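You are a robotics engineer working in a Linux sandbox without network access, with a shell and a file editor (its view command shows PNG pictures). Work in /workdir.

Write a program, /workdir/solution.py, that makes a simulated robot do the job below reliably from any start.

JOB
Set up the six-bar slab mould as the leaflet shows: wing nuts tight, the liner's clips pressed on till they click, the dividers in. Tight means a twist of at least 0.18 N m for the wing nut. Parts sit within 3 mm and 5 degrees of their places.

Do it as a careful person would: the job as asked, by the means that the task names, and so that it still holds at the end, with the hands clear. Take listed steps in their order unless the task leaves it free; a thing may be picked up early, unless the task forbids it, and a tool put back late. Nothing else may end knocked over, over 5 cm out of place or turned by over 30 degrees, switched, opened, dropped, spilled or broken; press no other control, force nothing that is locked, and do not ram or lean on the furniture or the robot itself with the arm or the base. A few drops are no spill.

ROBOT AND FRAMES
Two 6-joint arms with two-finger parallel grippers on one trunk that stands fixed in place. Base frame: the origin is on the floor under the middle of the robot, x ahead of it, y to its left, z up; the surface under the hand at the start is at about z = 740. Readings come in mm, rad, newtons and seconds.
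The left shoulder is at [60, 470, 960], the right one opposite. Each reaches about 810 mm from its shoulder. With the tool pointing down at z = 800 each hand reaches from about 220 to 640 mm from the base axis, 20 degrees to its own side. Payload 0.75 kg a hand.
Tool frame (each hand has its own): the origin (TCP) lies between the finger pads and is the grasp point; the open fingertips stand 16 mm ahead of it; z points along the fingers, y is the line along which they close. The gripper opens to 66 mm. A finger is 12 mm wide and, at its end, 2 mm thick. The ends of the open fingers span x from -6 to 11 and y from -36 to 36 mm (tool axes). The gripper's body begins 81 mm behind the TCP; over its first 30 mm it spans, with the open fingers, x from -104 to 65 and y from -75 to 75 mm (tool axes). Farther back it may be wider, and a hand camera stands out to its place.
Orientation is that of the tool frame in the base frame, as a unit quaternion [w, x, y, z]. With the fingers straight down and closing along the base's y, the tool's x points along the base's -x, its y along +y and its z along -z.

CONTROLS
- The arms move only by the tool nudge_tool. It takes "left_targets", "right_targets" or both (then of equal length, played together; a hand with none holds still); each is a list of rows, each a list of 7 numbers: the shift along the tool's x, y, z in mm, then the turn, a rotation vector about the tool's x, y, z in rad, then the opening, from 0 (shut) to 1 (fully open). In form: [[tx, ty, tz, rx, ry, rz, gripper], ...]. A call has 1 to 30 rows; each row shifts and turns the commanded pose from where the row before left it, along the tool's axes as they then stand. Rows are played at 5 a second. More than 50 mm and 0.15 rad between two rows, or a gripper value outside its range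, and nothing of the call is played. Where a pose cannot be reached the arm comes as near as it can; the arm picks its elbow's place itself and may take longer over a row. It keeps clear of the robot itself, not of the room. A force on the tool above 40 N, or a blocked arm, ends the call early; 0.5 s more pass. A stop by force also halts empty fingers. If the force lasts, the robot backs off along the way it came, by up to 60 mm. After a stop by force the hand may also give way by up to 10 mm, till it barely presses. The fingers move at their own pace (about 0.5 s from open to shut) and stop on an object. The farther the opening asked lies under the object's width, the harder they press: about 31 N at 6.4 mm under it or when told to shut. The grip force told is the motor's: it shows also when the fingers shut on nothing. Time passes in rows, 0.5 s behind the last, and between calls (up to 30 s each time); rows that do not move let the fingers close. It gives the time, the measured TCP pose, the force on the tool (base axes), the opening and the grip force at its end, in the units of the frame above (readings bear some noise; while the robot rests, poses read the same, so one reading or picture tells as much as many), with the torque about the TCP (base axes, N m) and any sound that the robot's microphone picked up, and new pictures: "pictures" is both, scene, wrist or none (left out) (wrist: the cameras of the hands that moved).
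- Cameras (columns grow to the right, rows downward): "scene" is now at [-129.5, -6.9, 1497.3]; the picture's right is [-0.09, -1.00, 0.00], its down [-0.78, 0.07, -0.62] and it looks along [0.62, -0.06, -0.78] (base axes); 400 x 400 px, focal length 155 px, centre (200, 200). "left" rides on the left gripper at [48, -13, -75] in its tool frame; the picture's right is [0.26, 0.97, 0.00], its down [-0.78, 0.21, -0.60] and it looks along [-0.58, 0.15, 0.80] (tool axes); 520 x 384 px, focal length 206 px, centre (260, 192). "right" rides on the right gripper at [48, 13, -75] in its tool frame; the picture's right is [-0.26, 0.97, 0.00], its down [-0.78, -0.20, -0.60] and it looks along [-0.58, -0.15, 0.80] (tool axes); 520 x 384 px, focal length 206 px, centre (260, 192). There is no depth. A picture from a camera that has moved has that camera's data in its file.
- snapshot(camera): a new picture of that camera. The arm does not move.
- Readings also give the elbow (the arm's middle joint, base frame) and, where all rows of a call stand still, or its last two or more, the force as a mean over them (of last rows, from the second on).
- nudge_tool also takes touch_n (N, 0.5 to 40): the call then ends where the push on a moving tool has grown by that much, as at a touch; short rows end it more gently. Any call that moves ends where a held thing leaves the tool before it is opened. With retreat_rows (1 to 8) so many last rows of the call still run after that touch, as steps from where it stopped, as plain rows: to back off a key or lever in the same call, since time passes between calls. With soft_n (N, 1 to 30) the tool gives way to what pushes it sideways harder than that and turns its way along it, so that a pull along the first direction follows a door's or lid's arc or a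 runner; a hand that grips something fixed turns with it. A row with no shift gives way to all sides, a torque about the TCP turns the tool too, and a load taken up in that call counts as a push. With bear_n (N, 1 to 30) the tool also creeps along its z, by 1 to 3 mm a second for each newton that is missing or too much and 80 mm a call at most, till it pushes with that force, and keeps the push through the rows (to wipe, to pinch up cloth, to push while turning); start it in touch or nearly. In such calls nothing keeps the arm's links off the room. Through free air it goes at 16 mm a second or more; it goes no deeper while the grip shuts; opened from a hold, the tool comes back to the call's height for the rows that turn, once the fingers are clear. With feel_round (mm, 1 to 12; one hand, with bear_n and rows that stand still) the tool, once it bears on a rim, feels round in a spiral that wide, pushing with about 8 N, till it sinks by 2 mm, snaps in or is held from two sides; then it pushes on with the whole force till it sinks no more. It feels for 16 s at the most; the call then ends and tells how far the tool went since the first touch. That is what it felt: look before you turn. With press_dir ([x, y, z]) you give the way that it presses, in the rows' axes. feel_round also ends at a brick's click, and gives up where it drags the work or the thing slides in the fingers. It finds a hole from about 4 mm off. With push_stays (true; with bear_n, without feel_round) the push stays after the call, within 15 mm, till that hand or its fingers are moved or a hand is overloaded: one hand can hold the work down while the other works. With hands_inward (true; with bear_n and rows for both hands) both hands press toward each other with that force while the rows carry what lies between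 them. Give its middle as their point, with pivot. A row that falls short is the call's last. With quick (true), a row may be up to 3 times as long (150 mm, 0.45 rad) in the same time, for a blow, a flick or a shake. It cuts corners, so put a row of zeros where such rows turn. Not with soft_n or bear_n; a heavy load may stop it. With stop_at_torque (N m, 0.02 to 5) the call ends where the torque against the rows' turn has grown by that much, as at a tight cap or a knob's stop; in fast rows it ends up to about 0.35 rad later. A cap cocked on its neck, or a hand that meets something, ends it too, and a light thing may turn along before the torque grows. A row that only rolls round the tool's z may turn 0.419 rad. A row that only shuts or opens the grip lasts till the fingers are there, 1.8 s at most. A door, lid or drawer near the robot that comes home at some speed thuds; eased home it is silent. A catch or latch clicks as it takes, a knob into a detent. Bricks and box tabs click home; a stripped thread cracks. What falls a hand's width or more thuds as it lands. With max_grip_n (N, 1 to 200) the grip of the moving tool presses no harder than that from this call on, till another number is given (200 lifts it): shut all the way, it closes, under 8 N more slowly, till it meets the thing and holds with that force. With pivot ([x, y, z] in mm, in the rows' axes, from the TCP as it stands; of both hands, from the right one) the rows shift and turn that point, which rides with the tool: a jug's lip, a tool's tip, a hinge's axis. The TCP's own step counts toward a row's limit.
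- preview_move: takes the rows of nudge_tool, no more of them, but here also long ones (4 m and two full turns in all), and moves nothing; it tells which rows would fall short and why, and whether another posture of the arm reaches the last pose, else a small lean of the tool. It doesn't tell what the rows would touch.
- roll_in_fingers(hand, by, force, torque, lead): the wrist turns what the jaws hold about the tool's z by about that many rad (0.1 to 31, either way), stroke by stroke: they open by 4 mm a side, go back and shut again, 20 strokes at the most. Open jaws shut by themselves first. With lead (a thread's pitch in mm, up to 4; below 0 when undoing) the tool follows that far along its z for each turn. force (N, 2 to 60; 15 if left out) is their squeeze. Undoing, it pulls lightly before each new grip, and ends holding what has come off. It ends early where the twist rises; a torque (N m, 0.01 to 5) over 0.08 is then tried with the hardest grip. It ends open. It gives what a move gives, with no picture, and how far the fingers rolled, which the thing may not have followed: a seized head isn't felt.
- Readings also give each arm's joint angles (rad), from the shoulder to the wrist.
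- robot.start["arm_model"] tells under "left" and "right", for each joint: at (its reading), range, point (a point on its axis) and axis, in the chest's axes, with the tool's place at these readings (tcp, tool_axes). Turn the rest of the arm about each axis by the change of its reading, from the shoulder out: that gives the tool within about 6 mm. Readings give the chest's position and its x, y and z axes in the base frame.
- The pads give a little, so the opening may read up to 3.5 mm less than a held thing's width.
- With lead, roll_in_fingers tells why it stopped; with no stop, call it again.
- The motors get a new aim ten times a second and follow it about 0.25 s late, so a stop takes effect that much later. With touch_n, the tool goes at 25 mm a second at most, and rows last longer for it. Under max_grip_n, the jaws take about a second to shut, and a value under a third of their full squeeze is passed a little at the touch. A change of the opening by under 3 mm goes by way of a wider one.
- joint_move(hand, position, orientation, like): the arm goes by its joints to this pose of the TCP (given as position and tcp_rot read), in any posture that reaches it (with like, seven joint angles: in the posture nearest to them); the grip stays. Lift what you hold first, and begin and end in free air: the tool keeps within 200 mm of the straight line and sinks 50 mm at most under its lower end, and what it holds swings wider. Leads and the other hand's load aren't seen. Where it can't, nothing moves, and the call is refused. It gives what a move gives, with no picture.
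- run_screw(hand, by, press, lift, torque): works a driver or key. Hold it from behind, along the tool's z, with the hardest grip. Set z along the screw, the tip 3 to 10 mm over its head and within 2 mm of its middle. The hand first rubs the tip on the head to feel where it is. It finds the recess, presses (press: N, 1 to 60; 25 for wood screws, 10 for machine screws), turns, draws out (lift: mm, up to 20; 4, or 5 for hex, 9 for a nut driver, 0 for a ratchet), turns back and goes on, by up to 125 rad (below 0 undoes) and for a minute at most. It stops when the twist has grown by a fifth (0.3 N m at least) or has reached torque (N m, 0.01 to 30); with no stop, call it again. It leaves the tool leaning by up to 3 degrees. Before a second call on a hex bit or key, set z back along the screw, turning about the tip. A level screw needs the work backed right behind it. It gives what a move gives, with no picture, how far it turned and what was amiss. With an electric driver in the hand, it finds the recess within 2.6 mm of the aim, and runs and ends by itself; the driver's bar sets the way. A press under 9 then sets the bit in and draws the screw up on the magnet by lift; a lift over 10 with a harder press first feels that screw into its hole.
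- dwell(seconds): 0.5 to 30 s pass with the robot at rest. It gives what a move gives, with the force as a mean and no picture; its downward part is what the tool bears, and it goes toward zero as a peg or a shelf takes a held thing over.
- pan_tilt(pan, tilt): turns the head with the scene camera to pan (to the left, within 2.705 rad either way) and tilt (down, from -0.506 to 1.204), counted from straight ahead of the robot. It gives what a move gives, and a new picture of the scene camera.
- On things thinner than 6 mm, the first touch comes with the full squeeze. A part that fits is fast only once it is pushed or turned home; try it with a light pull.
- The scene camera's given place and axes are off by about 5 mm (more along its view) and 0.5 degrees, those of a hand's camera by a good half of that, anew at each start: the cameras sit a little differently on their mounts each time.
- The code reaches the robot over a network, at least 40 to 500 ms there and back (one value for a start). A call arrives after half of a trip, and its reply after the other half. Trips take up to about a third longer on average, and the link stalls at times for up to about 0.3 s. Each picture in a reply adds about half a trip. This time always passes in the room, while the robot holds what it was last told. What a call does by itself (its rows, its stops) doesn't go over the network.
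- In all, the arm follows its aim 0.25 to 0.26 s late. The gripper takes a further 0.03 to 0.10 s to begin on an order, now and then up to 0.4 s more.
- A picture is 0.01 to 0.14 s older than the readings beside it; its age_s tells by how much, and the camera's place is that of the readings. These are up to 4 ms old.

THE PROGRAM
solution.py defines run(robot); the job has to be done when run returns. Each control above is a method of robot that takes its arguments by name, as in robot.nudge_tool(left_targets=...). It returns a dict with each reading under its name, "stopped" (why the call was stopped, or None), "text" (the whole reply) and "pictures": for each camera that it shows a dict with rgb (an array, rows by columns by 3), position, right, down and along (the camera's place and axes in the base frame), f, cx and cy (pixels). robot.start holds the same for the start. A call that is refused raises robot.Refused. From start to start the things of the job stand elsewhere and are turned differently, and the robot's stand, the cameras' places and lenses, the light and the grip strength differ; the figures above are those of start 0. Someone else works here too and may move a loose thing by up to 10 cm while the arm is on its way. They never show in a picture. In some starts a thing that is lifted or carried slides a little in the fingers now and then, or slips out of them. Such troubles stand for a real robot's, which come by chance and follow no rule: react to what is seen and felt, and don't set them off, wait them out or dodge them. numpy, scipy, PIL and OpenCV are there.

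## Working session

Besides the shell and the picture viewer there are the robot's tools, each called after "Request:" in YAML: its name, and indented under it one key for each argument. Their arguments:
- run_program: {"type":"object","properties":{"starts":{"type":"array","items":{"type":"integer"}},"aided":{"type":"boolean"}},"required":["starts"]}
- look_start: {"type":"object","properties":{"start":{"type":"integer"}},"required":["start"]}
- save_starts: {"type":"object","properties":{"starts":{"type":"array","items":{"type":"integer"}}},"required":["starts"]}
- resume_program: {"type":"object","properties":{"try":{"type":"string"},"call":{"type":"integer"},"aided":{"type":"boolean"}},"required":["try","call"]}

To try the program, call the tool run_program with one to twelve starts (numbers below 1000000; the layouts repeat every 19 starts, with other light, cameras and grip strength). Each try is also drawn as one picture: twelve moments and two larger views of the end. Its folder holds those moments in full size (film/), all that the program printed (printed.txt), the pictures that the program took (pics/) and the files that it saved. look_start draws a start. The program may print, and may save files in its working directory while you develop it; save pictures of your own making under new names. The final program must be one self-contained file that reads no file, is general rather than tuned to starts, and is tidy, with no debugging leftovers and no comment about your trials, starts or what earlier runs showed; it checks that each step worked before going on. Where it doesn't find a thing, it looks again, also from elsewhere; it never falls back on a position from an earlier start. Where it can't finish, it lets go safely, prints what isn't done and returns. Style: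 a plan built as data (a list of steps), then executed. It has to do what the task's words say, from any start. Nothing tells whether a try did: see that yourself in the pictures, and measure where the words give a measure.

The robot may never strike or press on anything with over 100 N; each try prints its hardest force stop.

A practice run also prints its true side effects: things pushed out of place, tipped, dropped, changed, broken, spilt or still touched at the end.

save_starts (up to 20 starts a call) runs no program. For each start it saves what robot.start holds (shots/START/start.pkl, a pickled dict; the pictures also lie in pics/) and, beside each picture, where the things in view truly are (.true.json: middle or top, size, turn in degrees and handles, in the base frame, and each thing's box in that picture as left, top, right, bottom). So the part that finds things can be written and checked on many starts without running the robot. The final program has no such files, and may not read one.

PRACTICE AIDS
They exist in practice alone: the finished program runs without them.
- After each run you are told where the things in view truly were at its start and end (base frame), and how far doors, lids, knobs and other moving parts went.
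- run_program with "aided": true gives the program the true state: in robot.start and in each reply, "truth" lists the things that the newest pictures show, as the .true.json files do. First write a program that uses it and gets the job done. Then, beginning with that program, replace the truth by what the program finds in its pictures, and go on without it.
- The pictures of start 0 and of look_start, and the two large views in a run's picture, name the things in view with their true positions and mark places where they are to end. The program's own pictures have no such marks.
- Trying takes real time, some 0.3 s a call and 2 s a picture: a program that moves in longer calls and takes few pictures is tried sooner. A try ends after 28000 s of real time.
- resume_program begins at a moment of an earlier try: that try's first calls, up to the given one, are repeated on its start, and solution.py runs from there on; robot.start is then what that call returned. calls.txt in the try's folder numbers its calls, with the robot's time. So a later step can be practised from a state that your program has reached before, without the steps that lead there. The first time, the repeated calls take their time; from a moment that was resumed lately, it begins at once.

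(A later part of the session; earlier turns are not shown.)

```bash
cd /workdir; cat src/e_*.py src/f_*.py
```

```text
# ---------------------------------------------------------------- what is known about the scene

ARM_STATES, MAX_PARTS = 24, 18
WOBBLE = spread(0.4, 0.14)  # the part of an arm's error that changes with its posture


class Part:
    """A thing on the table or in a hand; `place` is its pose on the board or in the holder's tool,
    `goal` its pose on the base, and `slack` the covariance of a jump that it may make at any time."""

    def __init__(self, kind, place, slot):
        self.kind, self.place, self.slot = kind, place, slot
        self.holder, self.goal, self.slack = None, None, None
        self.inspected, self.seated, self.jammed, self.misses, self.sightings = False, False, False, 0, 0

    @property
    def pose(self):
        return self.holder.tool() @ self.place if self.holder else self.place

    @property
    def middle(self):
        return apply(self.pose, self.kind.shape.centre)


class World:
    """The Kalman filter. For each arm it has six states each for the joints' offsets, the shoulder's pose,
    the camera's mount and the wobble; for each part it has six."""

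    def __init__(self, reply, board):
        self.arms = [Arm('left', 1, reply, board), Arm('right', -1, reply, board)]
        self.board, self.parts = Part(BOARD, np.eye(4), None), []
        self.surveyed, self.missing = False, []
        self.covariance = np.eye(2 * ARM_STATES + 6 * MAX_PARTS)
        self.common = np.zeros((len(self.covariance), 6))  # how a motion of the board shows in the states
        for i, arm in enumerate(self.arms):
            arm.slot = i * ARM_STATES
            for k, block_ in enumerate((np.diag((np.array([1, 1, 1, 1.3, 1.3, 4]) * DEGREE) ** 2), spread(2.5, 0.3),
                                        spread((2, 2, 4), 0.35), WOBBLE)):
                self.forget(arm.slot + 6 * k, block_)
            self.common[arm.slot + 6:arm.slot + 12] = adjoint(inverse(arm.base))
        self.covariance += self.common @ spread((14, 10, 2), (0.1, 0.1, 0.9)) @ self.common.T

    def forget(self, slot, covariance):
        states = slice(slot, slot + 6)
        self.covariance[states] = self.covariance[:, states] = 0
        self.covariance[states, states] = covariance

    def add(self, kind, pose, covariance):
        taken = {part.slot for part in self.parts}
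        slot = next(slot for slot in range(2 * ARM_STATES, len(self.covariance), 6) if slot not in taken)
        self.parts.append(Part(kind, pose, slot))
        self.forget(slot, covariance)
        return self.parts[-1]

    def put(self, part, pose, covariance, holder=None):
        """Sets a part's pose anew, on the table or in a hand."""
        if part.holder:
            part.holder.held = None
        part.holder, part.place = holder, inverse(holder.tool()) @ pose if holder else pose
        part.misses, part.slack = 0, None
        if holder:
            holder.held, holder.hold = part, holder.opening
        self.forget(part.slot, covariance)

    def lose(self, part):
        """Forgets a part; it has to be looked for near where it was last."""
        self.put(part, part.pose, np.eye(6))
        self.parts.remove(part)
        self.missing.append(part)
        part.seated = False

    def loosen(self, part, covariance):
        self.covariance[part.slot:part.slot + 6, part.slot:part.slot + 6] += covariance

    def jolt(self):
        """Allows for the loose board, and the mould between its battens, having been pushed a little."""
        mould = np.zeros(self.common.shape)
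        for part in self.parts:
            mould[part.slot:part.slot + 6] = part.seated * adjoint(inverse(part.pose))
        for motion, size in ((self.common, 1.0), (mould, 0.5)):
            self.covariance += motion @ spread((size, size, 0), (0, 0, size / 10)) @ motion.T

    def other(self, arm):
        return self.arms[arm is self.arms[0]]

    def things(self, without=()):
        return [(part.kind.shape, part.pose) for part in [self.board] + self.parts if part not in without]

    def read(self, reply):
        for arm in self.arms:
            before = arm.joints
            arm.read(reply)
            kept = np.exp(-norm((arm.joints - before) * LEVER) / 150)
            states = slice(arm.slot + 18, arm.slot + 24)
            arm.wobble = arm.wobble * kept
            self.covariance[states] *= kept
            self.covariance[:, states] *= kept
            self.covariance[states, states] += (1 - kept ** 2) * WOBBLE

    def tool_motion(self, arm):
        """How the states move the tool, in the board's axes."""
        result = np.zeros((6, len(self.covariance)))
        origins, axes = arm.axes([arm.base @ link for link in arm.links(arm.joints + arm.offsets)])
        result[:, arm.slot:arm.slot + 6] = np.c_[np.cross(origins, axes), axes].T
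        result[:, arm.slot + 6:arm.slot + 12] = adjoint(arm.base)
        result[:, arm.slot + 18:arm.slot + 24] = adjoint(arm.tool())
        return result

    def part_motion(self, part):
        result = self.tool_motion(part.holder) if part.holder else np.zeros((6, len(self.covariance)))
        if part.slot:
            result[:, part.slot:part.slot + 6] = adjoint(part.pose)
        return result

    def seen_motion(self, part, arm):
        """How the states move a part against an arm's camera, in the part's axes."""
        camera = self.tool_motion(arm)
        camera[:, arm.slot + 12:arm.slot + 18] = adjoint(arm.camera())
        return adjoint(inverse(part.pose)) @ (self.part_motion(part) - camera)

    def doubt(self, part):
        """How far, in mm, the rim of a part may lie from where it is believed to be."""
        if not part.slot:
            return 0.0
        variances = np.diag(self.covariance)[part.slot:part.slot + 6]
        return np.sqrt(variances[:3].sum() + variances[3:].sum() * part.kind.shape.radius ** 2 / 2)

    def correct(self, link, information, pull):
        """Kalman update by a measurement of `link @ states`, given in information form."""
        cross = self.covariance @ link.T
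        gain = cross @ inverse(np.eye(len(link)) + information @ link @ cross)
        change = gain @ pull
        self.covariance -= gain @ information @ cross.T
        self.covariance = (self.covariance + self.covariance.T) / 2
        for arm in self.arms:
            offsets, base, mount, wobble = change[arm.slot:arm.slot + ARM_STATES].reshape(4, 6)
            arm.offsets, arm.wobble = arm.offsets + offsets, arm.wobble + wobble
            arm.base, arm.mount = arm.base @ from_vector(base), arm.mount @ from_vector(mount)
        for part in self.parts:
            part.place = part.place @ from_vector(change[part.slot:part.slot + 6])

    def view(self, arm, picture):
        view = View(picture, arm.camera())
        other = self.other(arm)
        view.hide([apply(arm.tool(), solid.points) for solid in arm.shape().solids[:6]]
                  + [apply(other.tool(), solid.points) for solid in other.shape().solids]
                  + [other.cloud(other.joints)[-len(FOREARM_SKIN)::3]])
        if len(arm.tints) < 5:
            arm.tints.append(view.green_tint(self.things()))
        view.tones -= np.median(arm.tints, 0)
        return view

    def measure(self, arm, view, part, others, tries=1):
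        """Fits one part to a view and learns from it."""
        shape, pose = part.kind.shape, part.pose
        link = self.seen_motion(part, arm)
        floor = spread(0.15, 0.15 / shape.radius / DEGREE)
        prior = link @ self.covariance @ link.T + floor
        fit = best_fit([view], shape, pose, prior, others, tries)
        for growth, enough, needed in ((1, 0.8, 0.62), (9, 0.55, 0.74)):
            if part.slack is not None and fit and fit.count >= 12 and fit.share < enough:
                wide = best_fit([view], shape, pose, prior + growth * part.slack, others, 6)
                if wide is None or wide.share < max(needed, fit.share + 0.1):
                    continue
                jump = to_vector(inverse(pose) @ wide.pose)
                if wide.share * wide.count - fit.share * fit.count > 10 + 3 * jump @ inverse(prior + part.slack) @ jump:
                    note('jump', arm.name, part.kind.name, fit.share * 100, fit.count, wide.share * 100, wide.count, to_vector(inverse(pose) @ wide.pose))
                    self.loosen(part, growth * part.slack)
                    fit, prior = wide, prior + growth * part.slack
        if fit is None or fit.count < 12:
            return None
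        if fit.share < 0.5:
            part.misses += fit.count > 25
            return fit
        part.misses, part.sightings, arm.sightings = 0, part.sightings + 1, arm.sightings + 1
        damping = inverse(np.eye(6) + fit.information @ floor)
        pull = (fit.information + inverse(prior)) @ to_vector(inverse(pose) @ fit.pose)
        self.correct(link, damping @ fit.information, damping @ pull)
        view.camera = arm.camera()
        return fit

    def absorb(self, arm, picture):
        """Learns from a hand's picture, from the best known part to the least known one."""
        view = self.view(arm, picture)
        if not arm.sightings:
            self.measure(arm, view, Part(EMPTY_NEST, np.eye(4), None), [], tries=6)
        for part in sorted([self.board] + self.parts, key=self.doubt):
            self.measure(arm, view, part, self.things([part]))
        return view


def leaflet_height(x, y):
    """The room that the leaflet takes up, which leans behind the board."""
    return np.clip((x - 180) * 2.2 - 3 * np.maximum(np.abs(y - 10) - 235, 0), TABLE, 270)


def heights(things, xs, ys):
    """The height of the highest of these things over each point of a square grid."""
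    result = np.full((len(xs), len(ys)), TABLE, np.float32)
    solids = [apply(pose, solid.points) for shape, pose in things for solid in shape.solids]
    for points in sorted(solids, key=lambda points: points[:, 2].max()):
        cells = np.rint((points[:, 1::-1] - (ys[0], xs[0])) / (xs[1] - xs[0]) * 8).astype(np.int32)
        cv2.fillConvexPoly(result, cv2.convexHull(cells), float(points[:, 2].max()), shift=3)
    return result


class Terrain:
    """Height map of all that stands on the table, the leaflet and the robot's deck, grown by three margins."""
    CELL, CORNER, CELLS = 2.0, np.array([-500.0, -760.0]), (560, 760)
    MARGINS = ((1, 0.0), (2, 3.0), (5, 10.0))  # cells sideways, mm upward

    def __init__(self, world, without=()):
        x, y = (self.CORNER[i] + self.CELL * np.arange(self.CELLS[i]) for i in (0, 1))
        tops = heights(world.things([arm.held for arm in world.arms] + list(without)), x, y)
        deck = np.where(x[:, None] < world.arms[0].base[0, 3] + 130, 95, TABLE if world.surveyed else 100)
        tops = np.maximum(tops, np.maximum(leaflet_height(x[:, None], y), deck).astype(np.float32))
        self.maps = np.array([cv2.dilate(tops, cv2.getStructuringElement(cv2.MORPH_ELLIPSE, (2 * cells + 1,) * 2)) + up
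                              for cells, up in self.MARGINS])

    def clearance(self, points, margin):
        """Height of the lowest point over the terrain; `margin` may differ from point to point."""
        cells = np.clip(np.rint((points[..., :2] - self.CORNER) / self.CELL), 0, np.array(self.CELLS) - 1).astype(int)
        return (points[..., 2] - self.maps[margin, cells[..., 0], cells[..., 1]]).min(-1)

    def hand_clearance(self, arm, tools, opening, margin):
        """The same for a hand at work: its fingers may come closer than its body, and their tips closer still."""
        points = arm.shape(opening).skin(5)
        return self.clearance(apply(tools, points), np.minimum((points[:, 2] < -15) * 1 + (points[:, 2] < -55), margin))


# ---------------------------------------------------------------- moving the arms and looking

SIGHT = turn(1, -0.3)  # the direction in the tool's axes in which a hand's camera sees past the fingers
REST = np.array([0.1, -0.35, 1.75, 0, 1.35, 0])


def grid(*values):
    return [axis.ravel() for axis in np.meshgrid(*values, indexing='ij')]


def effort(change):
    """The size of a change of joint angles, as mm of travel."""
    return np.maximum(norm(change * LEVER), 250 * norm(change[..., 3:]))


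def along(stops, top_speed, least_speed):
    """Joint angles along a polyline, in steps that grow to top_speed and shrink again toward its end."""
    marks = np.r_[0, np.cumsum(effort(np.diff(stops, axis=0)) + 1e-6)]
    places = [0.0]
    while places[-1] < marks[-1]:
        places.append(places[-1] + np.clip(min(30 + places[-1], 0.55 * (marks[-1] - places[-1])), least_speed, top_speed))
    places = np.array(places[1:]) * marks[-1] / places[-1]
    return np.column_stack([np.interp(places, marks, joint) for joint in np.transpose(stops)])


class Mover:
    """Moves the arms clear of things and of each other, and keeps the world up to date."""

    def __init__(self, robot, world):
        self.robot, self.world = robot, world
        self.clicks = 0  # how many clips were heard to snap on, and not to pop off again

    def take_in(self, mover, reply):
        """Reads the reply to an arm's move, and notices what has left a hand."""
        self.world.read(reply)
        self.clicks += reply['text'].count('snap') - reply['text'].count('pop')
        if reply['stopped']:
            mover.aim = None
        for arm in self.world.arms:
            part = arm.held
            if part and arm.opening < 0.5 * arm.hold:
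                self.world.lose(part)
                raise Trouble('the %s slipped out of the fingers' % part.kind.name)

    def sync(self, arm, joints):
        """Goes to joint angles by an absolute move, after which the commanded pose is known."""
        aim = arm.command(joints, arm.joints)
        pose = arm.shoulder @ arm.links(aim)[6]
        try:
            reply = self.robot.joint_move(
                hand=arm.name, position=pose[:3, 3].tolist(), like=np.insert(aim, 2, 0).tolist(),
                orientation=np.roll(Rotation.from_matrix(pose[:3, :3]).as_quat(), 1).tolist())
        except self.robot.Refused as refusal:
            note('refused', str(refusal), arm.joints, joints, self.world.other(arm).joints)
            raise Trouble('the %s arm refuses a move: %s' % (arm.name, refusal))
        arm.aim = aim
        self.take_in(arm, reply)
        if reply['stopped']:
            raise Trouble('the %s arm was stopped: %s' % (arm.name, reply['stopped']))

    def rows(self, arm, aim, grip):
        """Rows of nudge_tool that take the commanded pose to new joint angles."""
        count = 1
        while True:
            poses = arm.links(np.linspace(arm.aim, aim, count + 1))[6]
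            steps = np.array([to_vector(step) for step in inverse(poses[:-1]) @ poses[1:]])
            if norm(steps[:, :3]).max() < 145 and norm(steps[:, 3:]).max() < 0.44:
                arm.aim = aim
                return [step.tolist() + [grip / FULL_OPENING] for step in steps]
            count += 1

    def play(self, arm, path, grip=None, push=0.0, look=False, rest=0, **options):
        """Runs through joint angles, a row for each; `grip` is the opening and `push` a downward force,
        each one number for all rows or one for each. Returns the view if it looks, else the reply."""
        if arm.aim is None:
            self.sync(arm, arm.joints)
        rows, before = [], arm.joints
        for joints, opening, force in zip(path, np.broadcast_to(arm.grip if grip is None else grip, len(path)),
                                          np.broadcast_to(push, len(path))):
            arm.grip = float(np.clip(opening, 0, FULL_OPENING))
            rows += self.rows(arm, arm.aim if joints is None else arm.command(joints, before, force), arm.grip)
            before = before if joints is None else joints
        rows += [[0.0] * 6 + [arm.grip / FULL_OPENING]] * max(rest, int(look))
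        if (norm(np.array(rows)[:, :6].reshape(-1, 2, 3)) > (49, 0.148)).any():
            options['quick'] = True
        for first in range(0, len(rows), 30):
            pictures = dict(pictures='wrist') if look and first + 30 >= len(rows) else {}
            reply = self.robot.nudge_tool(**{arm.name + '_targets': rows[first:first + 30]}, **pictures, **options)
            self.take_in(arm, reply)
            if reply['stopped']:
                raise Trouble('the %s arm was stopped: %s' % (arm.name, reply['stopped']))
            if 'out of reach' in reply['text']:
                arm.aim = None
                raise Trouble('the %s arm cannot reach a pose' % arm.name)
        return self.world.absorb(arm, reply['pictures'][arm.name]) if look else reply

    def roll(self, arm, angle, step, torque):
        """Rolls the wrist alone to a joint angle; tells whether it met this torque on the way."""
        change = angle - arm.aim[5]
        count = int(abs(change) / step) + 1
        rows = [[0, 0, 0, 0, 0, -arm.side * change / count, arm.grip / FULL_OPENING]] * count
        reply = self.robot.nudge_tool(**{arm.name + '_targets': rows}, stop_at_torque=torque)
        arm.aim = np.r_[arm.aim[:5], angle]
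        self.take_in(arm, reply)
        return bool(reply['stopped'])

    def look(self, arm):
        return self.world.absorb(arm, self.robot.snapshot(camera=arm.name)['pictures'][arm.name])

    def straight(self, arm, poses, step=20.0, joints=None):
        """Joint angles along straight lines through tool poses, from where the arm is or from `joints`."""
        joints = arm.joints if joints is None else joints
        start, path = arm.tool(joints), []
        for pose in poses:
            change = to_vector(inverse(start) @ pose)
            count = int(max(norm(change[:3]) / step, norm(change[3:]) / 0.12)) + 1
            for k in range(1, count + 1):
                before, joints = joints, arm.solve(start @ from_vector(change * k / count), joints)[0]
                if np.abs(joints - before).max() > 1:
                    raise Trouble('the %s wrist cannot follow a straight line' % arm.name)
                path.append(np.clip(joints, JOINT_RANGE[:, 0] - 0.05, JOINT_RANGE[:, 1] + 0.05))
            start = pose
        return path

    def apart(self, cloud, tree, margin):
        """Whether each cloud of points stays a margin away from the points of a tree."""
        return np.isinf(tree.query(cloud, distance_upper_bound=margin)[0]).all(-1)

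    def route(self, arm, goal, avoid_other=True):
        """The stops of a free path to joint angles: direct, or with the arm raised from the shoulder on the way."""
        terrain, other = Terrain(self.world), self.world.other(arm)
        tree = cKDTree(other.cloud(other.joints))
        up = -np.eye(6)[1]
        lifts = sorted(product((0, 0.1, 0.22, 0.4, 0.6), repeat=2), key=sum)
        for (margin, gap), (first, last) in product(((2, 40), (1, 18)), lifts):
            stops = [arm.joints] + [arm.joints + first * up] * (first > 0) + [goal + last * up] * (last > 0) + [goal]
            clouds = arm.cloud(along(stops, 14, 14), 8)
            ends = np.minimum(np.arange(len(clouds)), np.arange(len(clouds))[::-1]) < 2
            if (terrain.clearance(clouds, np.where(ends, 0, margin)[:, None]) > 0).all() and (
                    not avoid_other or self.apart(clouds[~ends, ::3], tree, gap).all()
                    and self.apart(clouds[ends, ::3], tree, 10).all()):
                return stops
        return None

    def follow(self, arm, stops, grip=None, look=False):
        """Goes along a route. Rows cannot steer through a straight wrist, so that stretch goes by the joints."""
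        path = along(stops, 50 if arm.held else 80, 18)
        straight = np.flatnonzero(np.abs(path[:, 4]) < 0.25)
        if len(straight) or abs(arm.joints[4]) < 0.25:
            first, last = (straight[0], straight[-1]) if len(straight) else (0, -1)
            if first > 1:
                self.play(arm, path[:first])
            last = min(last + 1, len(path) - 1)
            for index in range(last, first - 1, -4)[::-1]:
                self.sync(arm, path[index])
            path = path[min(last + 1, len(path) - 1):]
        view = self.play(arm, path, grip, look=look)
        if np.abs(arm.joints - stops[-1]).max() > 0.1:
            arm.aim = None
            raise Trouble('the %s arm did not get where it was sent' % arm.name)
        return view

    def park(self, arm):
        stops = self.route(arm, REST)
        if stops is None:
            raise Trouble('the %s arm finds no way back' % arm.name)
        self.follow(arm, stops)

    def travel(self, arm, goal, **options):
        """Goes to joint angles by a free route; the other arm makes way if it must."""
        stops = self.route(arm, goal)
        if stops is None and self.route(arm, goal, avoid_other=False):
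            self.park(self.world.other(arm))
            stops = self.route(arm, goal)
        if stops is None:
            raise Trouble('the %s arm finds no free way' % arm.name)
        return self.follow(arm, stops, **options)

    def viewpoints(self, arm, target, distances):
        """Postures in which the camera faces a point, with their cost and the direction from the point to it."""
        azimuth, slant, roll, distance = grid(np.arange(0, 360, 30) * DEGREE, np.array([8, 25, 40, 55, 68]) * DEGREE,
                                              np.arange(0, 360, 30) * DEGREE, distances)
        rays = frame(None, target) @ turn(2, azimuth) @ turn(1, np.pi + slant) @ turn(2, roll)
        rays[:, :3, 3] -= rays[:, :3, 2] * distance[:, None]
        joints, cost = arm.solve(rays @ inverse(frame(SIGHT[:3, :3], arm.mount[:3, 3])))
        cost = cost + norm((joints - arm.joints) * LEVER) / 300 + 1.5 * (joints[:, 4] < 0.25)
        within = np.isfinite(cost)
        return joints[within], cost[within], -rays[within, :3, 2]

    def survey(self, arm, spots, distances=(230, 280)):
        """Pictures of spots on the table from above, each in a new posture of the wrist."""
        views, postures = [], []
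        for spot in spots:
            joints, cost, directions = self.viewpoints(arm, (*spot, 0), distances)
            cost += 10 * (1 - directions[:, 2])
            for posture in postures:
                cost += 1.5 * np.exp(-norm(joints[:, 3:] - posture[3:]) ** 2)
            postures.append(self.first_free(arm, joints, cost))
            views.append(self.travel(arm, postures[-1], grip=FULL_OPENING, look=True))
        return views

    def first_free(self, arm, joints, cost):
        terrain = Terrain(self.world)
        for index in np.argsort(cost)[:300]:
            if terrain.clearance(arm.cloud(joints[index], 8, FULL_OPENING), 2) > 8:
                return joints[index]
        raise Trouble('the %s hand finds no place to look from' % arm.name)
```

```bash
cd /workdir; cat src/g_*.py
```

```text
# ---------------------------------------------------------------- finding things

BACKDROPS = [MATERIALS.index(name) for name in ('table', 'green', 'base', 'wood', 'batten', 'white', 'blue')]
LOOK_ALIKE = {'wood': ('wood', 'base', 'batten', 'hole'), 'blue': ('blue',), 'white': ('white',),
              'steel': ('steel', 'black', 'hole', 'room'), 'black': ('steel', 'black', 'hole', 'room')}


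def map_of(view, image, xs, ys, z):
    """An image laid on the plane at height z; NaN where that is out of view, or behind the robot or a known thing."""
    local = apply(inverse(view.camera), np.stack(np.broadcast_arrays(xs[:, None], ys, z), -1))
    pixels = view.pixels(local)
    covered = (lookup(view.hidden, pixels, 1.0) > 0.01) | (lookup(view.depth, pixels) < local[..., 2] - 6)
    return np.where(covered, np.nan, lookup(image, pixels))


def find_board(picture):
    """The rough pose of the green board, with the pale base on it, from the scene camera."""
    view = View(picture, read_camera(picture))
    view.hidden[view.rgb.max(2) < 45] = 1
    green = np.clip(-view.tones[..., 1] - view.tones[..., 2], -0.3, 1.0)
    pale = np.clip(view.tones[..., 0] - 4.9, 0, 0.4) / 0.4 * (view.tones[..., 2] < -0.15)
    xs, ys = np.arange(100.0, 900, 4), np.arange(-760.0, 760, 4)
    green, pale = (map_of(view, image.astype(np.float32), xs, ys, 749 + z) for image, z in ((green, 0), (pale, BASE_TOP)))
    x, y = np.meshgrid(np.arange(-200.0, 201, 4), np.arange(-480.0, 481, 4), indexing='ij')
    best = (-np.inf,)
    for yaw in np.arange(-8, 9) * DEGREE:
        u, v = x * np.cos(yaw) + y * np.sin(yaw), y * np.cos(yaw) - x * np.sin(yaw)
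        score = 0
        for image, inside in ((green, np.minimum(150 - np.abs(u), 425 - np.abs(v))),
                              (pale, np.minimum(95 - np.abs(u - BASE_X), 145 - np.abs(v)))):
            rim = (np.clip(inside / 4, -1, 1) * (np.abs(inside) < 35)).astype(np.float32)
            level = np.nanmean(np.nanpercentile(image, (30, 97)))
            score = score + cv2.matchTemplate(np.nan_to_num(image - level).astype(np.float32), rim, cv2.TM_CCORR)
        i, j = np.unravel_index(score.argmax(), score.shape)
        best = max(best, (score[i, j], xs[i] + 200, ys[j] + 480, yaw))
    return shift(best[1], best[2], 749) @ turn(2, best[3])


def ramp(values, low, high):
    return np.clip((values - low) / (high - low), 0, 1)


def grown(mask, pixels):
    return cv2.dilate(mask.astype(np.uint8), np.ones((2 * pixels + 1,) * 2)) > 0


def ground(x, y):
    """The height of the board or the table at a place."""
    return np.where((np.abs(x) < 150) & (np.abs(y) < 425), 0.0, TABLE)


def strangeness(view, material, faces_up):
    """How much each pixel differs from the bare surface that should be there."""
    result, small = np.full(material.shape, np.inf, np.float32), view.tones[::4, ::4]
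    for index, up in product(BACKDROPS, (True, False)):
        region, hue = (material == index) & (faces_up == up), (TOP_TONES if up else SIDE_TONES)[index, 1:]
        bare = (region & (view.hidden == 0))[::4, ::4] & (norm(small[..., 1:] - hue) < 1.5 * HUE_SPREAD[index])
        if bare.sum() > 20:
            usual = middle = np.median(small[bare], 0)
            for width in (0.35, 0.2, 0.12):
                weight = bare * np.exp(-(norm(small - usual) / width) ** 2)
                total, weight = (cv2.GaussianBlur(image, (0, 0), 5) for image in (small * weight[..., None], weight))
                usual = (total + 0.02 * middle) / (weight[..., None] + 0.02)
            distance = norm((view.tones - cv2.resize(usual, tuple(view.size))) * np.float32([1, 1.5, 1.5]))
            result = np.where(grown(region, 4), np.minimum(result, distance), result)
    return result


def evidence(view, kind, things):
    """For each pixel, from 0 to 1, whether it shows the material of a kind; NaN where a known thing looks alike."""
    depth, behind, faces_up = view.backdrop(things)
    view.depth = depth.astype(np.float32)
    warmth, material = view.tones[..., 1] - view.tones[..., 2], MATERIALS[kind.shape.materials[0]]
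    if material == 'wood':
        shown = ramp(warmth, 0.45, 0.85) * (0.3 + 0.7 * ramp(view.tones[..., 0] - np.median(view.tones[..., 0]), -0.35, 0))
    elif material == 'blue':
        shown = ramp(-warmth, 0.3, 0.7)
    elif material == 'white':
        rims = cv2.morphologyEx(view.tones[..., 0], cv2.MORPH_TOPHAT, np.ones((11, 11)))
        shown = ramp(rims, 0.04, 0.25) * ramp(-warmth, -0.6, -0.35)
    else:
        shown = ramp(strangeness(view, behind, faces_up), 0.08, 0.3) * ramp(-np.abs(warmth - 0.1), -0.9, -0.6)
    alike = grown(np.isin(behind, [MATERIALS.index(name) for name in LOOK_ALIKE[material]]), 3)
    return np.where(alike, np.nan, cv2.dilate(shown.astype(np.float32), np.ones((2, 2)))).astype(np.float32)


def stencil(kind, pose, cell):
    """Weights that add up what lies within the outline of a part's upper half, less what lies round it."""
    size = int((kind.shape.radius + 10) / cell)
    inside, top = np.zeros((2 * size + 1,) * 2, np.uint8), apply(pose, kind.shape.points)[:, 2].max()
    for points in (apply(pose, solid.points) for solid in kind.shape.solids):
        if points[:, 2].max() > 0.45 * top:
            cv2.fillConvexPoly(inside, cv2.convexHull(np.int32((points[:, 1::-1] / cell + size) * 8)), 1, shift=3)
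    gap = ndimage.distance_transform_edt(inside == 0) * cell
    around = (gap > 1.5 * cell) & (gap < 10 + cell)
    return (inside / inside.sum() - around / around.sum()).astype(np.float32)


def agreement(views, clues, xs, ys, z):
    """A map of how far all views agree that there is something at height z."""
    layers = np.array([map_of(view, clue, xs, ys, z) for view, clue in zip(views, clues)])
    total = np.nansum(np.log(0.15 + layers), 0) + 0.7 * np.log(0.3)
    return (np.exp(total / (np.isfinite(layers).sum(0) + 0.7)) - 0.15).astype(np.float32)


def without_lines(image, length):
    """Takes out lines along the board's axes that are so many cells long: edges and shadows."""
    return image - np.maximum(*(ndimage.grey_opening(image, size) for size in ((1, length), (length, 1))))


def guesses(views, clues, kind, things, xs, ys):
    """Poses in an area at which the views agree on the material and outline of a kind, the likeliest first."""
    cell, shares, turns = (1.5, (0.3, 0.85), 12) if kind.small else (2.5, (1.0,), 60)
    xs, ys = (np.arange(low, high, cell, dtype=np.float32) for low, high in (xs, ys))
    floor = heights(things, xs, ys) if kind.small else ground(xs[:, None], ys)
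    best, which, poses = np.zeros(floor.shape, np.float32), np.zeros(floor.shape, int), []
    for rest in kind.rests()[:1 if kind.small else 2]:
        height = apply(rest, kind.shape.points)[:, 2].max()
        maps = [np.mean([agreement(views, clues, xs, ys, level + share * height) for share in shares], 0)
                for level in ([floor] if kind.small else [0, TABLE])]
        maps = [without_lines(maps[0], 55)] if kind.small else maps
        for pose in turn(2, np.arange(turns) * np.pi / turns) @ rest:
            matches = [cv2.filter2D(image, -1, stencil(kind, pose, cell), borderType=cv2.BORDER_CONSTANT) for image in maps]
            match = np.where(floor == 0, matches[0], matches[-1])
            which[match > best], best = len(poses), np.maximum(best, match)
            poses.append(pose)
    best[leaflet_height(xs[:, None], ys) > 30] = 0
    if kind.small:
        best[grown(floor > 5, 6)] *= 0.5  # known things cast shadows
    while best.max() > 0.1:
        i, j = np.unravel_index(best.argmax(), best.shape)
        pose = shift(xs[i], ys[j], floor[i, j]) @ poses[which[i, j]]
        yield pose
        outline = cv2.convexHull(apply(pose, kind.shape.points)[:, 1::-1].astype(np.float32))
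        taken = cv2.fillConvexPoly(np.zeros(best.shape, np.uint8), np.int32((outline - (ys[0], xs[0])) / cell), 1)
        best[grown(taken, 5)] = 0


def tumbled(views, clues, kind, xs, ys):
    """Poses of any slant that a large part may have in an area: drawn at random, and bred where the views agree."""
    cell, shape = 4.0, kind.shape
    xs, ys, zs = (np.arange(low, high, cell, dtype=np.float32) for low, high in (xs, ys, (TABLE, 150)))
    space = np.stack([agreement(views, clues, xs, ys, z) for z in zs], -1)
    corner, points = np.array([xs[0], ys[0], zs[0]]), shape.skin(shape.radius / 5) - shape.centre
    blobs = ndimage.gaussian_filter(space, 3)
    for _ in range(3):
        peak = corner + cell * np.array(np.unravel_index(blobs.argmax(), blobs.shape))
        poses, brood = frame(None, peak)[None], 12000
        for size in (None, 10, 7, 5, 3, 2):
            steps = np.tile(np.eye(4), (len(poses), brood, 1, 1))
            turns = RANDOM.standard_normal((steps.size // 16, 3)) * (size / np.array([30, 80, 80]) if size else 3)
            steps[..., :3, :3] = Rotation.from_rotvec(turns).as_matrix().reshape(-1, brood, 3, 3)
            steps[..., :3, 3] = RANDOM.standard_normal((len(poses), brood, 3)) * (size or shape.radius / 4)
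            poses = np.concatenate([poses, (poses[:, None] @ steps).reshape(-1, 4, 4)])
            merit = ndimage.map_coordinates(space, ((apply(poses, points) - corner) / cell).T, order=1).mean(0)
            poses, brood = poses[np.argsort(-merit)[:50]], 40
        yield poses[0] @ frame(None, -shape.centre)
        blobs[np.ix_(np.abs(xs - peak[0]) < 30, np.abs(ys - peak[1]) < 30)] *= 0.7


def best_views(views, points, things, count):
    """The views that show most of some points, from near by and from different sides."""
    worth, directions = [], []
    for view in views:
        local = apply(inverse(view.camera), points)
        depth = cast(view.camera, things, local[:, :2] / np.maximum(local[:, 2:], 1))[0]
        shown = (lookup(view.hidden, view.pixels(local)[None], 1.0)[0] == 0) & (depth > local[:, 2] - 3) & (local[:, 2] > 20)
        worth.append(shown.mean() ** 2 / norm(local).mean())
        directions.append(unit(view.camera[:3, 3] - points.mean(0)))
    worth, chosen = np.array(worth), []
    while worth.max() > 0 and len(chosen) < count:
        chosen.append(worth.argmax())
        worth *= 1 - 0.5 * np.exp(-(norm(np.array(directions) - directions[chosen[-1]]) / 0.3) ** 2)
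        worth[chosen] = 0
    return [views[i] for i in chosen]


def about_middle(kind, pose, covariance):
    """A covariance that is given about a part's middle in the board's axes, in the part's own axes."""
    carry = adjoint(frame(pose[:3, :3].T, kind.shape.centre))
    return carry @ covariance @ carry.T


def overlaps(kind, pose, things):
    """Whether a part at this pose would be inside something else."""
    points = apply(pose, kind.shape.centre + 0.7 * (kind.shape.skin(kind.shape.radius / 5) - kind.shape.centre))
    for shape, other in things:
        local = apply(inverse(other), points)
        inside = norm(local - shape.centre) < 0.8 * shape.radius if shape.radius < 40 else depth_outside(shape, local) < -1.5
        if inside.mean() > 0.15:
            return True
    return False


def identify(views, kind, guess, things, enough):
    """The best fit of a kind near a guess. It is tried in more and more poses until a share of its edges is `enough`."""
    views = best_views(views, apply(guess, kind.shape.skin(kind.shape.radius / 3)), things, 5)
    middle, fits = apply(guess, kind.shape.centre), []

    def attempt(pose, covariance, tries=1):
        fit = best_fit(views, kind.shape, pose, about_middle(kind, pose, covariance), things, tries)
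        if fit and fit.count > 25 and not overlaps(kind, fit.pose, things):
            fits.append(fit)
            fits.sort(key=lambda fit: -fit.merit - 0.03 * fit.pose[2, 2])

    if kind.small:
        place = shift(*middle[:2], apply(guess, kind.shape.points)[:, 2].min()) @ turn(2, heading(guess))
        rounds = [[place @ turn(2, yaw * DEGREE) @ rest for yaw in range(0, 360 if number else 180, 45)]
                  for number, rest in enumerate(kind.rests())]
    else:
        flips = [turn(axis, np.pi) for axis in range(3)] if kind.lying else []
        rounds = [[guess] + [guess @ frame(None, kind.shape.centre) @ flip @ frame(None, -kind.shape.centre) for flip in flips]]
    for poses in rounds:
        for pose in poses:
            attempt(pose, spread((5, 5, 3), (9, 9, 14)) if kind.small else spread((4, 4, 2), 2))
        if fits and fits[0].share >= enough:
            return fits[0]
    for fit in fits[:3]:
        attempt(fit.pose, spread(3, 14) if kind.small else spread(6, 4), 4)
    return fits[0] if fits else None


def find(views, kind, things, area, count):
    """Fits of up to so many parts of a kind that are not among the known things."""
    clues, fits = [evidence(view, kind, things) for view in views], []
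    likely = islice(guesses(views, clues, kind, things, *area), count + 2 + 8 * kind.small)
    for guess in likely if kind.small else chain(likely, tumbled(views, clues, kind, *area)):
        fit = identify(views, kind, guess, things + [(kind.shape, fit.pose) for fit in fits], 0.62)
        fits += [fit] if fit and fit.merit > (0.55 if kind is NUT else 0.5) else []
        if sum(fit.merit > (0.62 if kind is NUT else 0.54) for fit in fits) >= count:
            break
    return sorted(fits, key=lambda fit: -fit.merit)[:count]


STOCK = {LONG_WALL: 2, END_WALL: 2, LINER: 1, LONG_DIVIDER: 1, SHORT_DIVIDER: 2, CLIP: 4, NUT: 4}  # the large ones first
WORK_AREA = np.array([(-200, 330), (-600, 600)])
SURVEY_SPOTS = np.array([(30, 20), (0, 80), (-120, 40), (-120, 200), (-120, 340), (-100, 460), (0, 330), (80, 460),
                         (130, 330), (90, 190)])  # of the left hand; those of the right one are mirrored


class Finder(Mover):
    """Looks for parts."""

    def discover(self, views, kind, area):
        """Notes the parts of a kind that the views show in an area and that are not known yet."""
        wanted = STOCK[kind] - sum(part.kind is kind for part in self.world.parts)
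        fits = find(views, kind, self.world.things(), area, wanted) if wanted else []
        for fit in fits:
            note('found', kind.name, fit.share * 100, apply(fit.pose, kind.shape.centre), np.degrees(np.arccos(fit.pose[2, 2])))
            self.world.add(kind, fit.pose, about_middle(kind, fit.pose, spread(1.5, 3 if kind.small else 1)))
        return fits

    def explore(self):
        """Looks over the whole table with both hands; a second time it does so from other places."""
        views = []
        for arm in self.world.arms:
            self.park(self.world.other(arm))
            spots = SURVEY_SPOTS + RANDOM.uniform(-50, 50, SURVEY_SPOTS.shape) * self.world.surveyed
            views += self.survey(arm, spots * (1, arm.side))
        if min(arm.sightings for arm in self.world.arms) < 3:
            raise Trouble('the hand cameras do not find the board')
        for kind in STOCK:
            self.discover(views, kind, WORK_AREA)
        self.world.surveyed = True

    def circle(self, target, distances, slant, count):
        """Pictures of a point from different sides, by the free hand that gets there best."""
        def ease(arm):
            return np.sort(np.r_[self.viewpoints(arm, target, distances)[1], np.full(100, 20)])[:100].mean()
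        arm, terrain = min((arm for arm in self.world.arms if not arm.held), key=ease), Terrain(self.world)
        views = []
        for _ in range(count):
            joints, cost, directions = self.viewpoints(arm, target, distances)
            cost += (np.arccos(directions[:, 2]) / DEGREE - slant) ** 2 / 300
            cost += 5 * (terrain.clearance(target + directions[:, None] * np.arange(30, 140, 6)[:, None], 1) < 0)
            for view in views:
                cost += 5 * np.exp(-(norm(directions - unit(view.camera[:3, 3] - target)) / (slant * DEGREE)) ** 2)
            views.append(self.travel(arm, self.first_free(arm, joints, cost), grip=FULL_OPENING, look=True))
        return views

    def seek(self, kind, place):
        """Looks for a part round the place where it was last."""
        target = np.r_[np.clip(place[:2], *WORK_AREA.T), 20]
        area = np.clip(target[:2, None] + np.array([-1, 1]) * (150 + kind.shape.radius), WORK_AREA[:, :1], WORK_AREA[:, 1:])
        views = self.circle(target, (240, 300), 25, 4)
        self.discover(views, kind, area)

    def inspect(self, part):
        """Makes sure from close by how a small part lies."""
        views = self.circle(part.middle, (140, 180), 45, 2)
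        fit = identify(views, part.kind, part.pose, self.world.things([part]), 0.88)
        note('inspect', fit and (fit.share * 100, apply(fit.pose, part.kind.shape.centre).round(), (heading(fit.pose) / DEGREE).round(), np.degrees(np.arccos(fit.pose[2, 2])).round()), truth_of(ROBOT, part.kind, part.middle))
        if fit is None or fit.share < 0.6:
            self.world.lose(part)
            raise Trouble('the %s is not where it was' % part.kind.name)
        self.world.put(part, fit.pose, about_middle(part.kind, fit.pose, spread(1.5, 3)))
        part.inspected = True
```

```bash
cd /workdir; cat src/h_*.py
```

```text
# ---------------------------------------------------------------- choosing grasps

@dataclass(eq=False)
class Grasp:
    pose: np.ndarray  # of the tool, in the part's axes
    width: float
    cost: float
    firm: bool = True  # whether it is good for seating the part, not just for carrying it
    push: float = 0.0  # how hard the fingers bear on the table as they shut

    @property
    def opening(self):
        return min(self.width + 14, FULL_OPENING)


def pinches(tip, yaw, width, leans, cost=0.0):
    """Grasps from above, the fingers reaching down to `tip`; the jaws close along y turned by yaw, and lean about it."""
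    return [Grasp(shift(*tip) @ turn(2, yaw + flip) @ shift(z=5 * abs(np.sin(lean * DEGREE)))
                  @ turn(1, np.pi + lean * DEGREE) @ shift(z=-16), width, cost + (lean / 40) ** 2)
            for lean in leans for flip in (0, np.pi)]


def plate_grasps(places, height, width, cost_per_mm):
    return [grasp for x in places for grasp in pinches((x, 0, height), 0, width, range(-60, 61, 15), abs(x) * cost_per_mm)]


def across_grasps(places, height, thickness, reach, firm=True):
    """Grasps over the whole height of a plate, from either face, with the fingertips `reach` past its middle."""
    return [Grasp(shift(x, -reach * s, height / 2) @ turn(0, s * np.pi / 2) @ turn(1, slant * DEGREE) @ turn(2, flip)
                  @ shift(z=-16), height, 2 + abs(x) / 15 + (slant / 30) ** 2 + 12 / thickness, firm)
            for x, s, slant, flip in product(places, BOTH, (-30, -15, 0, 15, 30), (0, np.pi))]


def round_grasps(centre, axes, width, cost):
    """Grasps for carrying only, from all round the line along which the jaws close: the y of `axes`."""
    return [Grasp(shift(*centre) @ axes @ turn(2, flip) @ turn(1, angle * DEGREE) @ shift(z=past - 16), width, cost + 6 / past, False)
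            for angle, flip, past in product(range(0, 360, 10), (0, np.pi), (2.5, 4.5, 7))]


def scoops(pose):
    """Grasps from wing tip to wing tip of a nut that lies on its side, with the fingers' lower corners on the table."""
    x, y, _ = apply(pose, (0, 0, 12))
    corner = inverse(pose) @ shift(x, y, ground(x, y) + 0.5)
    return [Grasp(corner @ turn(2, heading(pose) + s * np.pi / 2) @ turn(1, np.pi + lean * DEGREE) @ shift(x=edge, z=-16),
                  34, 1 + (lean / 40) ** 2, False, 4.0)
            for s, size in product(BOTH, range(20, 56, 4)) for lean, edge in ((size, 5), (-size, -6))]


def list_grasps(kind):
    if kind is LONG_WALL:
        return plate_grasps((-60, -30, 0, 30, 60), 40, 18, 1 / 15) + across_grasps((-30, -15, 0, 15, 30), 62, 18, 5)
    if kind is END_WALL:
        return plate_grasps((-55, -30, -15, 0, 15, 30, 55), 42, 12, 1 / 30) + across_grasps((-35, 0, 35), 62, 12, 4, False)
    if kind is LONG_DIVIDER:
        return plate_grasps((-55, -12, 0, 12, 55), 38, 3, 1 / 50) + across_grasps((-55, 0, 55), 56, 3, 1, False)
    if kind is SHORT_DIVIDER:
        return plate_grasps((-35, -20, 20, 35), 38, 3, 1 / 50) + across_grasps((-30, 30), 56, 3, 1, False)
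    if kind is LINER:
        leans = range(-45, 46, 15)
        sides = [pinches((x, s * 62, 43), 0, 4, leans, abs(x) / 20) for x in (-25, 0, 25) for s in BOTH]
        ends = [pinches((s * 92, y, 43), np.pi / 2, 4, leans, 4) for y in (-16, 16) for s in BOTH]
        return sum(sides + ends, [])
    if kind is CLIP:
        return (pinches((0, 0, 20.5), np.pi / 2, 31.5, (-60, -56, -52, -46, -38, -30, -15, 0, 15, 30))
                + pinches((0, 0, 20), 0, 28, (-45, -30, -15, 0, 15, 30), 0.5)
                + round_grasps((0, 0, 21), turn(2, np.pi / 2), 31.5, 2) + round_grasps((0, 0, 21), np.eye(4), 28, 2))
    wings = [Grasp(grasp.pose, grasp.width, grasp.cost, False)
             for s in BOTH for grasp in pinches((s * 13, 0, 9.5), 0, 2.6, range(-45, 46, 15), 2)]
    edges = [grasp for s in BOTH for grasp in round_grasps((s * 11, 0, 10), turn(0, np.pi / 2), 16.5, 4)]
    return (pinches((0, 0, 1.5), 0, 12.6, (-40, -30, -20, -10, 0, 10, 20, 30)) + wings + edges
            + round_grasps((0, 0, 12.5), turn(2, np.pi / 2), 35, 3))


@lru_cache(maxsize=None)
def grasps_of(kind):
    """The grasps of a kind of part in which only the fingers touch it."""
    def touches(grasp):
        body = np.vstack([solid.skin(12) for solid in hand_shape(0, 0).solids[6:]])
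        return depth_outside(kind.shape, apply(grasp.pose, body)).min() < 4
    return [grasp for grasp in list_grasps(kind) if not touches(grasp)]


@dataclass
class Seat:
    """Where a part is to go: it comes down from `entry` above a goal, and may be let go up to `early` above it.
    The hand must be able to turn it there by `twist` either way."""
    goals: list
    entry: float
    early: float
    twist: float = 0.0


@dataclass
class Move:
    """An arm with a grasp on a part that is at a pose; the part may be let go `early` mm above it."""
    arm: Arm
    grasp: Grasp
    pose: np.ndarray
    cost: float
    early: float = 0.0

    @property
    def tool(self):
        return self.pose @ self.grasp.pose


BACK_OFF = shift(z=-45)


def come_to_rest(pose):
    """What becomes of a part that is let go on the board."""
    return settled(pose, 0.0) if pose[2, 2] > 0.75 else pose


def cheapest(moves, count=1):
    return sorted(moves, key=lambda move: move.cost)[:count]


class Planner:
    """Finds how a part gets to its seat: directly, by setting it down for a new grasp, or from hand to hand."""

    def __init__(self, world, part, shunned=()):
        self.world, self.part, self.shunned = world, part, shunned
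        self.terrain, self.grasps = Terrain(world, [part]), grasps_of(part.kind)
        self.leeway = 2.5 * bool(part.holder)  # a real grasp may reach a little deeper than the planned one
        if part.kind is NUT and part.pose[2, 2] < 0.5 and not part.holder:
            self.grasps = self.grasps + scoops(part.pose)

    def reach(self, arm, tools, lift, twisted=()):
        """The cost of working at tool poses, which includes backing off from them, lifting and twisting."""
        joints, cost = arm.solve(tools)
        for near in (tools @ BACK_OFF, shift(z=lift) @ tools, *twisted):
            there, more = arm.solve(near, joints)
            cost = cost + 0.3 * more + np.where(np.abs(there - joints).max(-1) < 0.8, 0, np.inf)
        return cost

    def crowding(self, arm, tool, opening):
        """The cost of having little room round the hand: infinite where there is none."""
        tools = np.array([tool @ shift(z=-back) for back in (0, 15, 45)])
        for margin, cost in ((2, 0.0), (1, 4.0)):
            if self.terrain.hand_clearance(arm, tools, opening, margin).min() > -self.leeway:
                return cost
        return np.inf

    def candidates(self, arm, grasps, poses, lift, twist=0.0):
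        """Moves that are within reach, the cheapest first; obstacles are not yet regarded."""
        holds, places = np.array([grasp.pose for grasp in grasps]), np.reshape(poses, (-1, 1, 4, 4))
        cost = self.reach(arm, places @ holds, lift, [places @ turn(2, s * twist) @ holds for s in BOTH if twist])
        cost += [grasp.cost + 3 * self.shunned.count(grasp) for grasp in grasps]
        order = np.argsort(cost, axis=None)[:np.isfinite(cost).sum()]
        return [Move(arm, grasps[j], poses[i], cost[i, j]) for i, j in zip(*np.unravel_index(order, cost.shape))]

    def picks(self):
        moves = [move for arm in self.world.arms for move in self.candidates(arm, self.grasps, [self.part.pose], 40)]
        for move in moves:
            move.cost += self.crowding(move.arm, move.tool, move.grasp.opening)
        return [move for move in moves if np.isfinite(move.cost)]

    def placings(self, seat, arms, grasps):
        """For each arm, grasp and goal the best move that seats the part."""
        found, grasps = {}, [grasp for grasp in grasps if grasp.firm]
        for arm, early in product(arms if grasps else (), np.linspace(0, seat.early, int(seat.early / 5) + 1)):
            for goal_number, goal in enumerate(seat.goals):
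                for move in self.candidates(arm, grasps, [shift(z=early) @ goal], seat.entry + 8 - early, seat.twist):
                    key, cost = (arm.name, goal_number, move.grasp), move.cost + early / 25
                    least = found[key].cost if key in found else np.inf
                    if cost < least - 0.5:
                        cost += self.crowding(arm, move.tool, min(move.grasp.width + 8, FULL_OPENING))
                        if cost < least:
                            found[key] = Move(arm, move.grasp, goal, cost, early)
        return list(found.values())

    def free_spots(self, rests=None):
        """Poses on the board in which the part would be free: in the given rests, else upright or about to tip so."""
        kind = self.part.kind
        xs, ys = (np.arange(kind.shape.low[i] - 3, kind.shape.high[i] + 5, 4) for i in (0, 1))
        foot = np.column_stack(grid(xs, ys, [10.5]))
        poses = np.array([shift(x, y) @ turn(2, yaw * DEGREE) for x, y, yaw in zip(*grid(
            (-128, -100, -20, 60), np.arange(-210, 400, 35), np.arange(0, 360, 30)))])
        points = apply(poses, foot)
        poses = poses[(self.terrain.clearance(points, 2) > 0) & (points[..., 0].min(1) > -152)]
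        if rests is None:
            angles = (0, -14, 14, -26, 26) if kind.small and self.part.pose[2, 2] < 0.5 else (0,)
            rests = [kind.resting(turn(0, angle * DEGREE)) for angle in angles]
        return (poses[:, None] @ np.array(rests)).reshape(-1, 4, 4)

    def by_table(self, takes, placings, rests=None):
        """The best (cost, take, setting down, placing) with a new grasp on the board in between."""
        spots, best, legs = self.free_spots(rests), [], []
        for ends, poses in ((takes, spots), (placings, np.array([come_to_rest(spot) for spot in spots]).reshape(-1, 4, 4))):
            costs = np.array([self.reach(end.arm, poses @ end.grasp.pose, 40) + end.cost for end in ends])
            for end, cost in zip(ends, costs):
                lowest = apply(poses @ end.grasp.pose, end.arm.shape(end.grasp.opening).points)[..., 2].min(1)
                cost += np.where(lowest > -self.leeway * (ends is takes), 20 * (1 - poses[:, 2, 2]), np.inf)
            legs.append((ends, poses, costs))
        for spot in np.argsort(sum(costs.min(0) for _, _, costs in legs))[:60]:
            chosen = [next(((costs[i, spot], ends[i]) for i in np.argsort(costs[:, spot])[:12] if np.isfinite(costs[i, spot])
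                            and self.crowding(ends[i].arm, poses[spot] @ ends[i].grasp.pose, ends[i].grasp.opening) < 9), None)
                      for ends, poses, costs in legs]
            if all(chosen):
                (first, take), (second, placing) = chosen
                best.append((first + second + 4, take, Move(take.arm, take.grasp, spots[spot], 0), placing))
                if len(best) > 5:
                    break
        return min(best, key=lambda way: way[0], default=None)

    def aside(self, takes):
        """The best way to move a nut that lies on its side to where a hand has room to set it upright."""
        rest = NUT.resting(frame(self.part.pose[:3, :3]))
        grasps = sorted(scoops(rest), key=lambda grasp: grasp.pose[2, 2])[:6]
        return self.by_table(takes, [Move(arm, grasp, rest, 10 + 30 * (1 + grasp.pose[2, 2]))
                                     for arm, grasp in product(self.world.arms, grasps)], [rest])

    def parking(self):
        """The best move that sets the held part down on a free spot: upright if possible, else as it is held."""
        arm, as_held = self.part.holder, [self.part.kind.resting(frame(self.part.pose[:3, :3]))]
        for rests, height in ((None, 0), (as_held, 0), (as_held, 8)):
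            spots = shift(z=height) @ self.free_spots(rests)
            for move in self.candidates(arm, [Grasp(inverse(self.part.place), arm.opening, 0)], spots, 40)[:200]:
                if self.crowding(arm, move.tool, move.grasp.opening) < 9:
                    return move
        return None

    def press(self, spot):
        """The best move that puts the tips of shut fingers on a spot, their breadth across its x if possible."""
        pokes = [grasp for yaw in range(0, 180, 30) for grasp in pinches(
            (0, 0, 0), yaw * DEGREE, 0, range(-60, 61, 10), abs(yaw - 90) / 45)]
        moves = cheapest([move for arm in self.world.arms for move in self.candidates(arm, pokes, [spot], 40)], 100)
        return next((move for move in moves if self.crowding(move.arm, shift(z=5) @ move.tool, 0) < 9), None)

    def by_air(self, takes, placings):
        """The best (cost, take, passing on, placing) with the other hand taking over in the air."""
        if not placings:
            return None
        middle = np.mean([arm.base[:3, 3] for arm in self.world.arms], 0)
        poses = np.array([shift(middle[0] + x, middle[1] + y, 150) @ turn(2, yaw * DEGREE) @ turn(0, tilt * DEGREE)
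                          for x, y, yaw, tilt in zip(*grid((300, 380), (-100, 0, 100), range(0, 360, 30), (-50, -30, 0, 30, 50)))])
        poses = np.concatenate([poses @ twin for twin in self.part.kind.twins if twin[2, 2] * self.part.pose[2, 2] > -0.5])
        costs = [np.array([self.reach(end.arm, poses @ end.grasp.pose, 10) + end.cost for end in ends])
                 for ends in (takes, placings)]
        total = costs[0][:, None] + costs[1] + 3 * (1 - np.abs(poses[:, 2, 2]))
        total[np.equal.outer([end.arm.side for end in takes], [end.arm.side for end in placings])] = np.inf
        best = total.min(2)
        for i, j in zip(*np.unravel_index(np.argsort(best, axis=None)[:min(1500, np.isfinite(best).sum())], best.shape)):
            if self.side_by_side(takes[i].grasp, placings[j].grasp):
                for k in np.argsort(total[i, j])[:3]:
                    if np.isfinite(total[i, j, k]) and self.arms_clear(poses[k], takes[i], placings[j]):
                        return total[i, j, k] + 6, takes[i], Move(placings[j].arm, placings[j].grasp, poses[k], 0), placings[j]
        return None

    def relays(self, placings):
        """Holds of the other arm from which the part can be passed on for one of the best placings."""
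        return [Move(self.world.other(move.arm), grasp, move.pose, move.cost + grasp.cost + 8)
                for move in cheapest(placings, 2) for grasp in cheapest(self.grasps, 50) if self.side_by_side(grasp, move.grasp)]

    def arms_clear(self, pose, *moves):
        """Whether both arms can hold the part at this pose."""
        clouds = [move.arm.cloud(move.arm.solve(pose @ move.grasp.pose)[0]) for move in moves]
        return min(self.terrain.clearance(cloud, 2) for cloud in clouds) > 5 and all(
            cKDTree(a).query(b[-len(FOREARM_SKIN):])[0].min() > 50 for a, b in (clouds, clouds[::-1]))

    @staticmethod
    def side_by_side(first, second):
        """Whether two hands can hold a part with these grasps at once."""
        between = inverse(first.pose) @ second.pose
        if norm(between[:3, 3]) < 25:
            return False
        points = hand_shape(round(second.opening), 0).skin(10)
        points = np.vstack([apply(between @ shift(z=-back), points) for back in (0, 40)])
        return np.isinf(hand_tree(round(first.opening)).query(points, distance_upper_bound=12)[0]).all()

    def way(self, seat):
        """(cost, take, stop on the way or None, placing); `take` is the present grasp if the part is in a hand."""
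        part, placings = self.part, self.placings(seat, self.world.arms, self.grasps)
        if part.holder:
            takes = [Move(part.holder, Grasp(inverse(part.place), part.holder.opening, 0, part.holder.grasp.firm), part.pose, 0)]
            direct = [(takes[0], move) for move in self.placings(seat, [part.holder], [takes[0].grasp])]
        else:
            takes = self.picks()
            direct = [(take, move) for take, move in product(takes, placings) if take.arm is move.arm and take.grasp is move.grasp]
        ways = [(take.cost + move.cost, take, None, move) for take, move in direct]
        if takes and placings and min((way[0] for way in ways), default=np.inf) > cheapest(placings)[0].cost + 7:
            takes, placings = cheapest(takes, 80), cheapest(placings, 40)
            if part.kind in (END_WALL, LINER, NUT, CLIP):
                ways.append(self.by_table(takes, placings))
            if part.kind is NUT and part.pose[2, 2] < 0.5 and not any(ways):
                ways.append(self.aside(takes))
            if part.kind not in (NUT, CLIP):
                ways.append(self.by_air(takes, placings))
                if not any(ways):
                    ways.append(self.by_air(takes, self.relays(placings)))
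        return min(filter(None, ways), key=lambda way: way[0], default=None)


@lru_cache(maxsize=None)
def hand_tree(opening):
    return cKDTree(hand_shape(opening, 0).skin(5))
```

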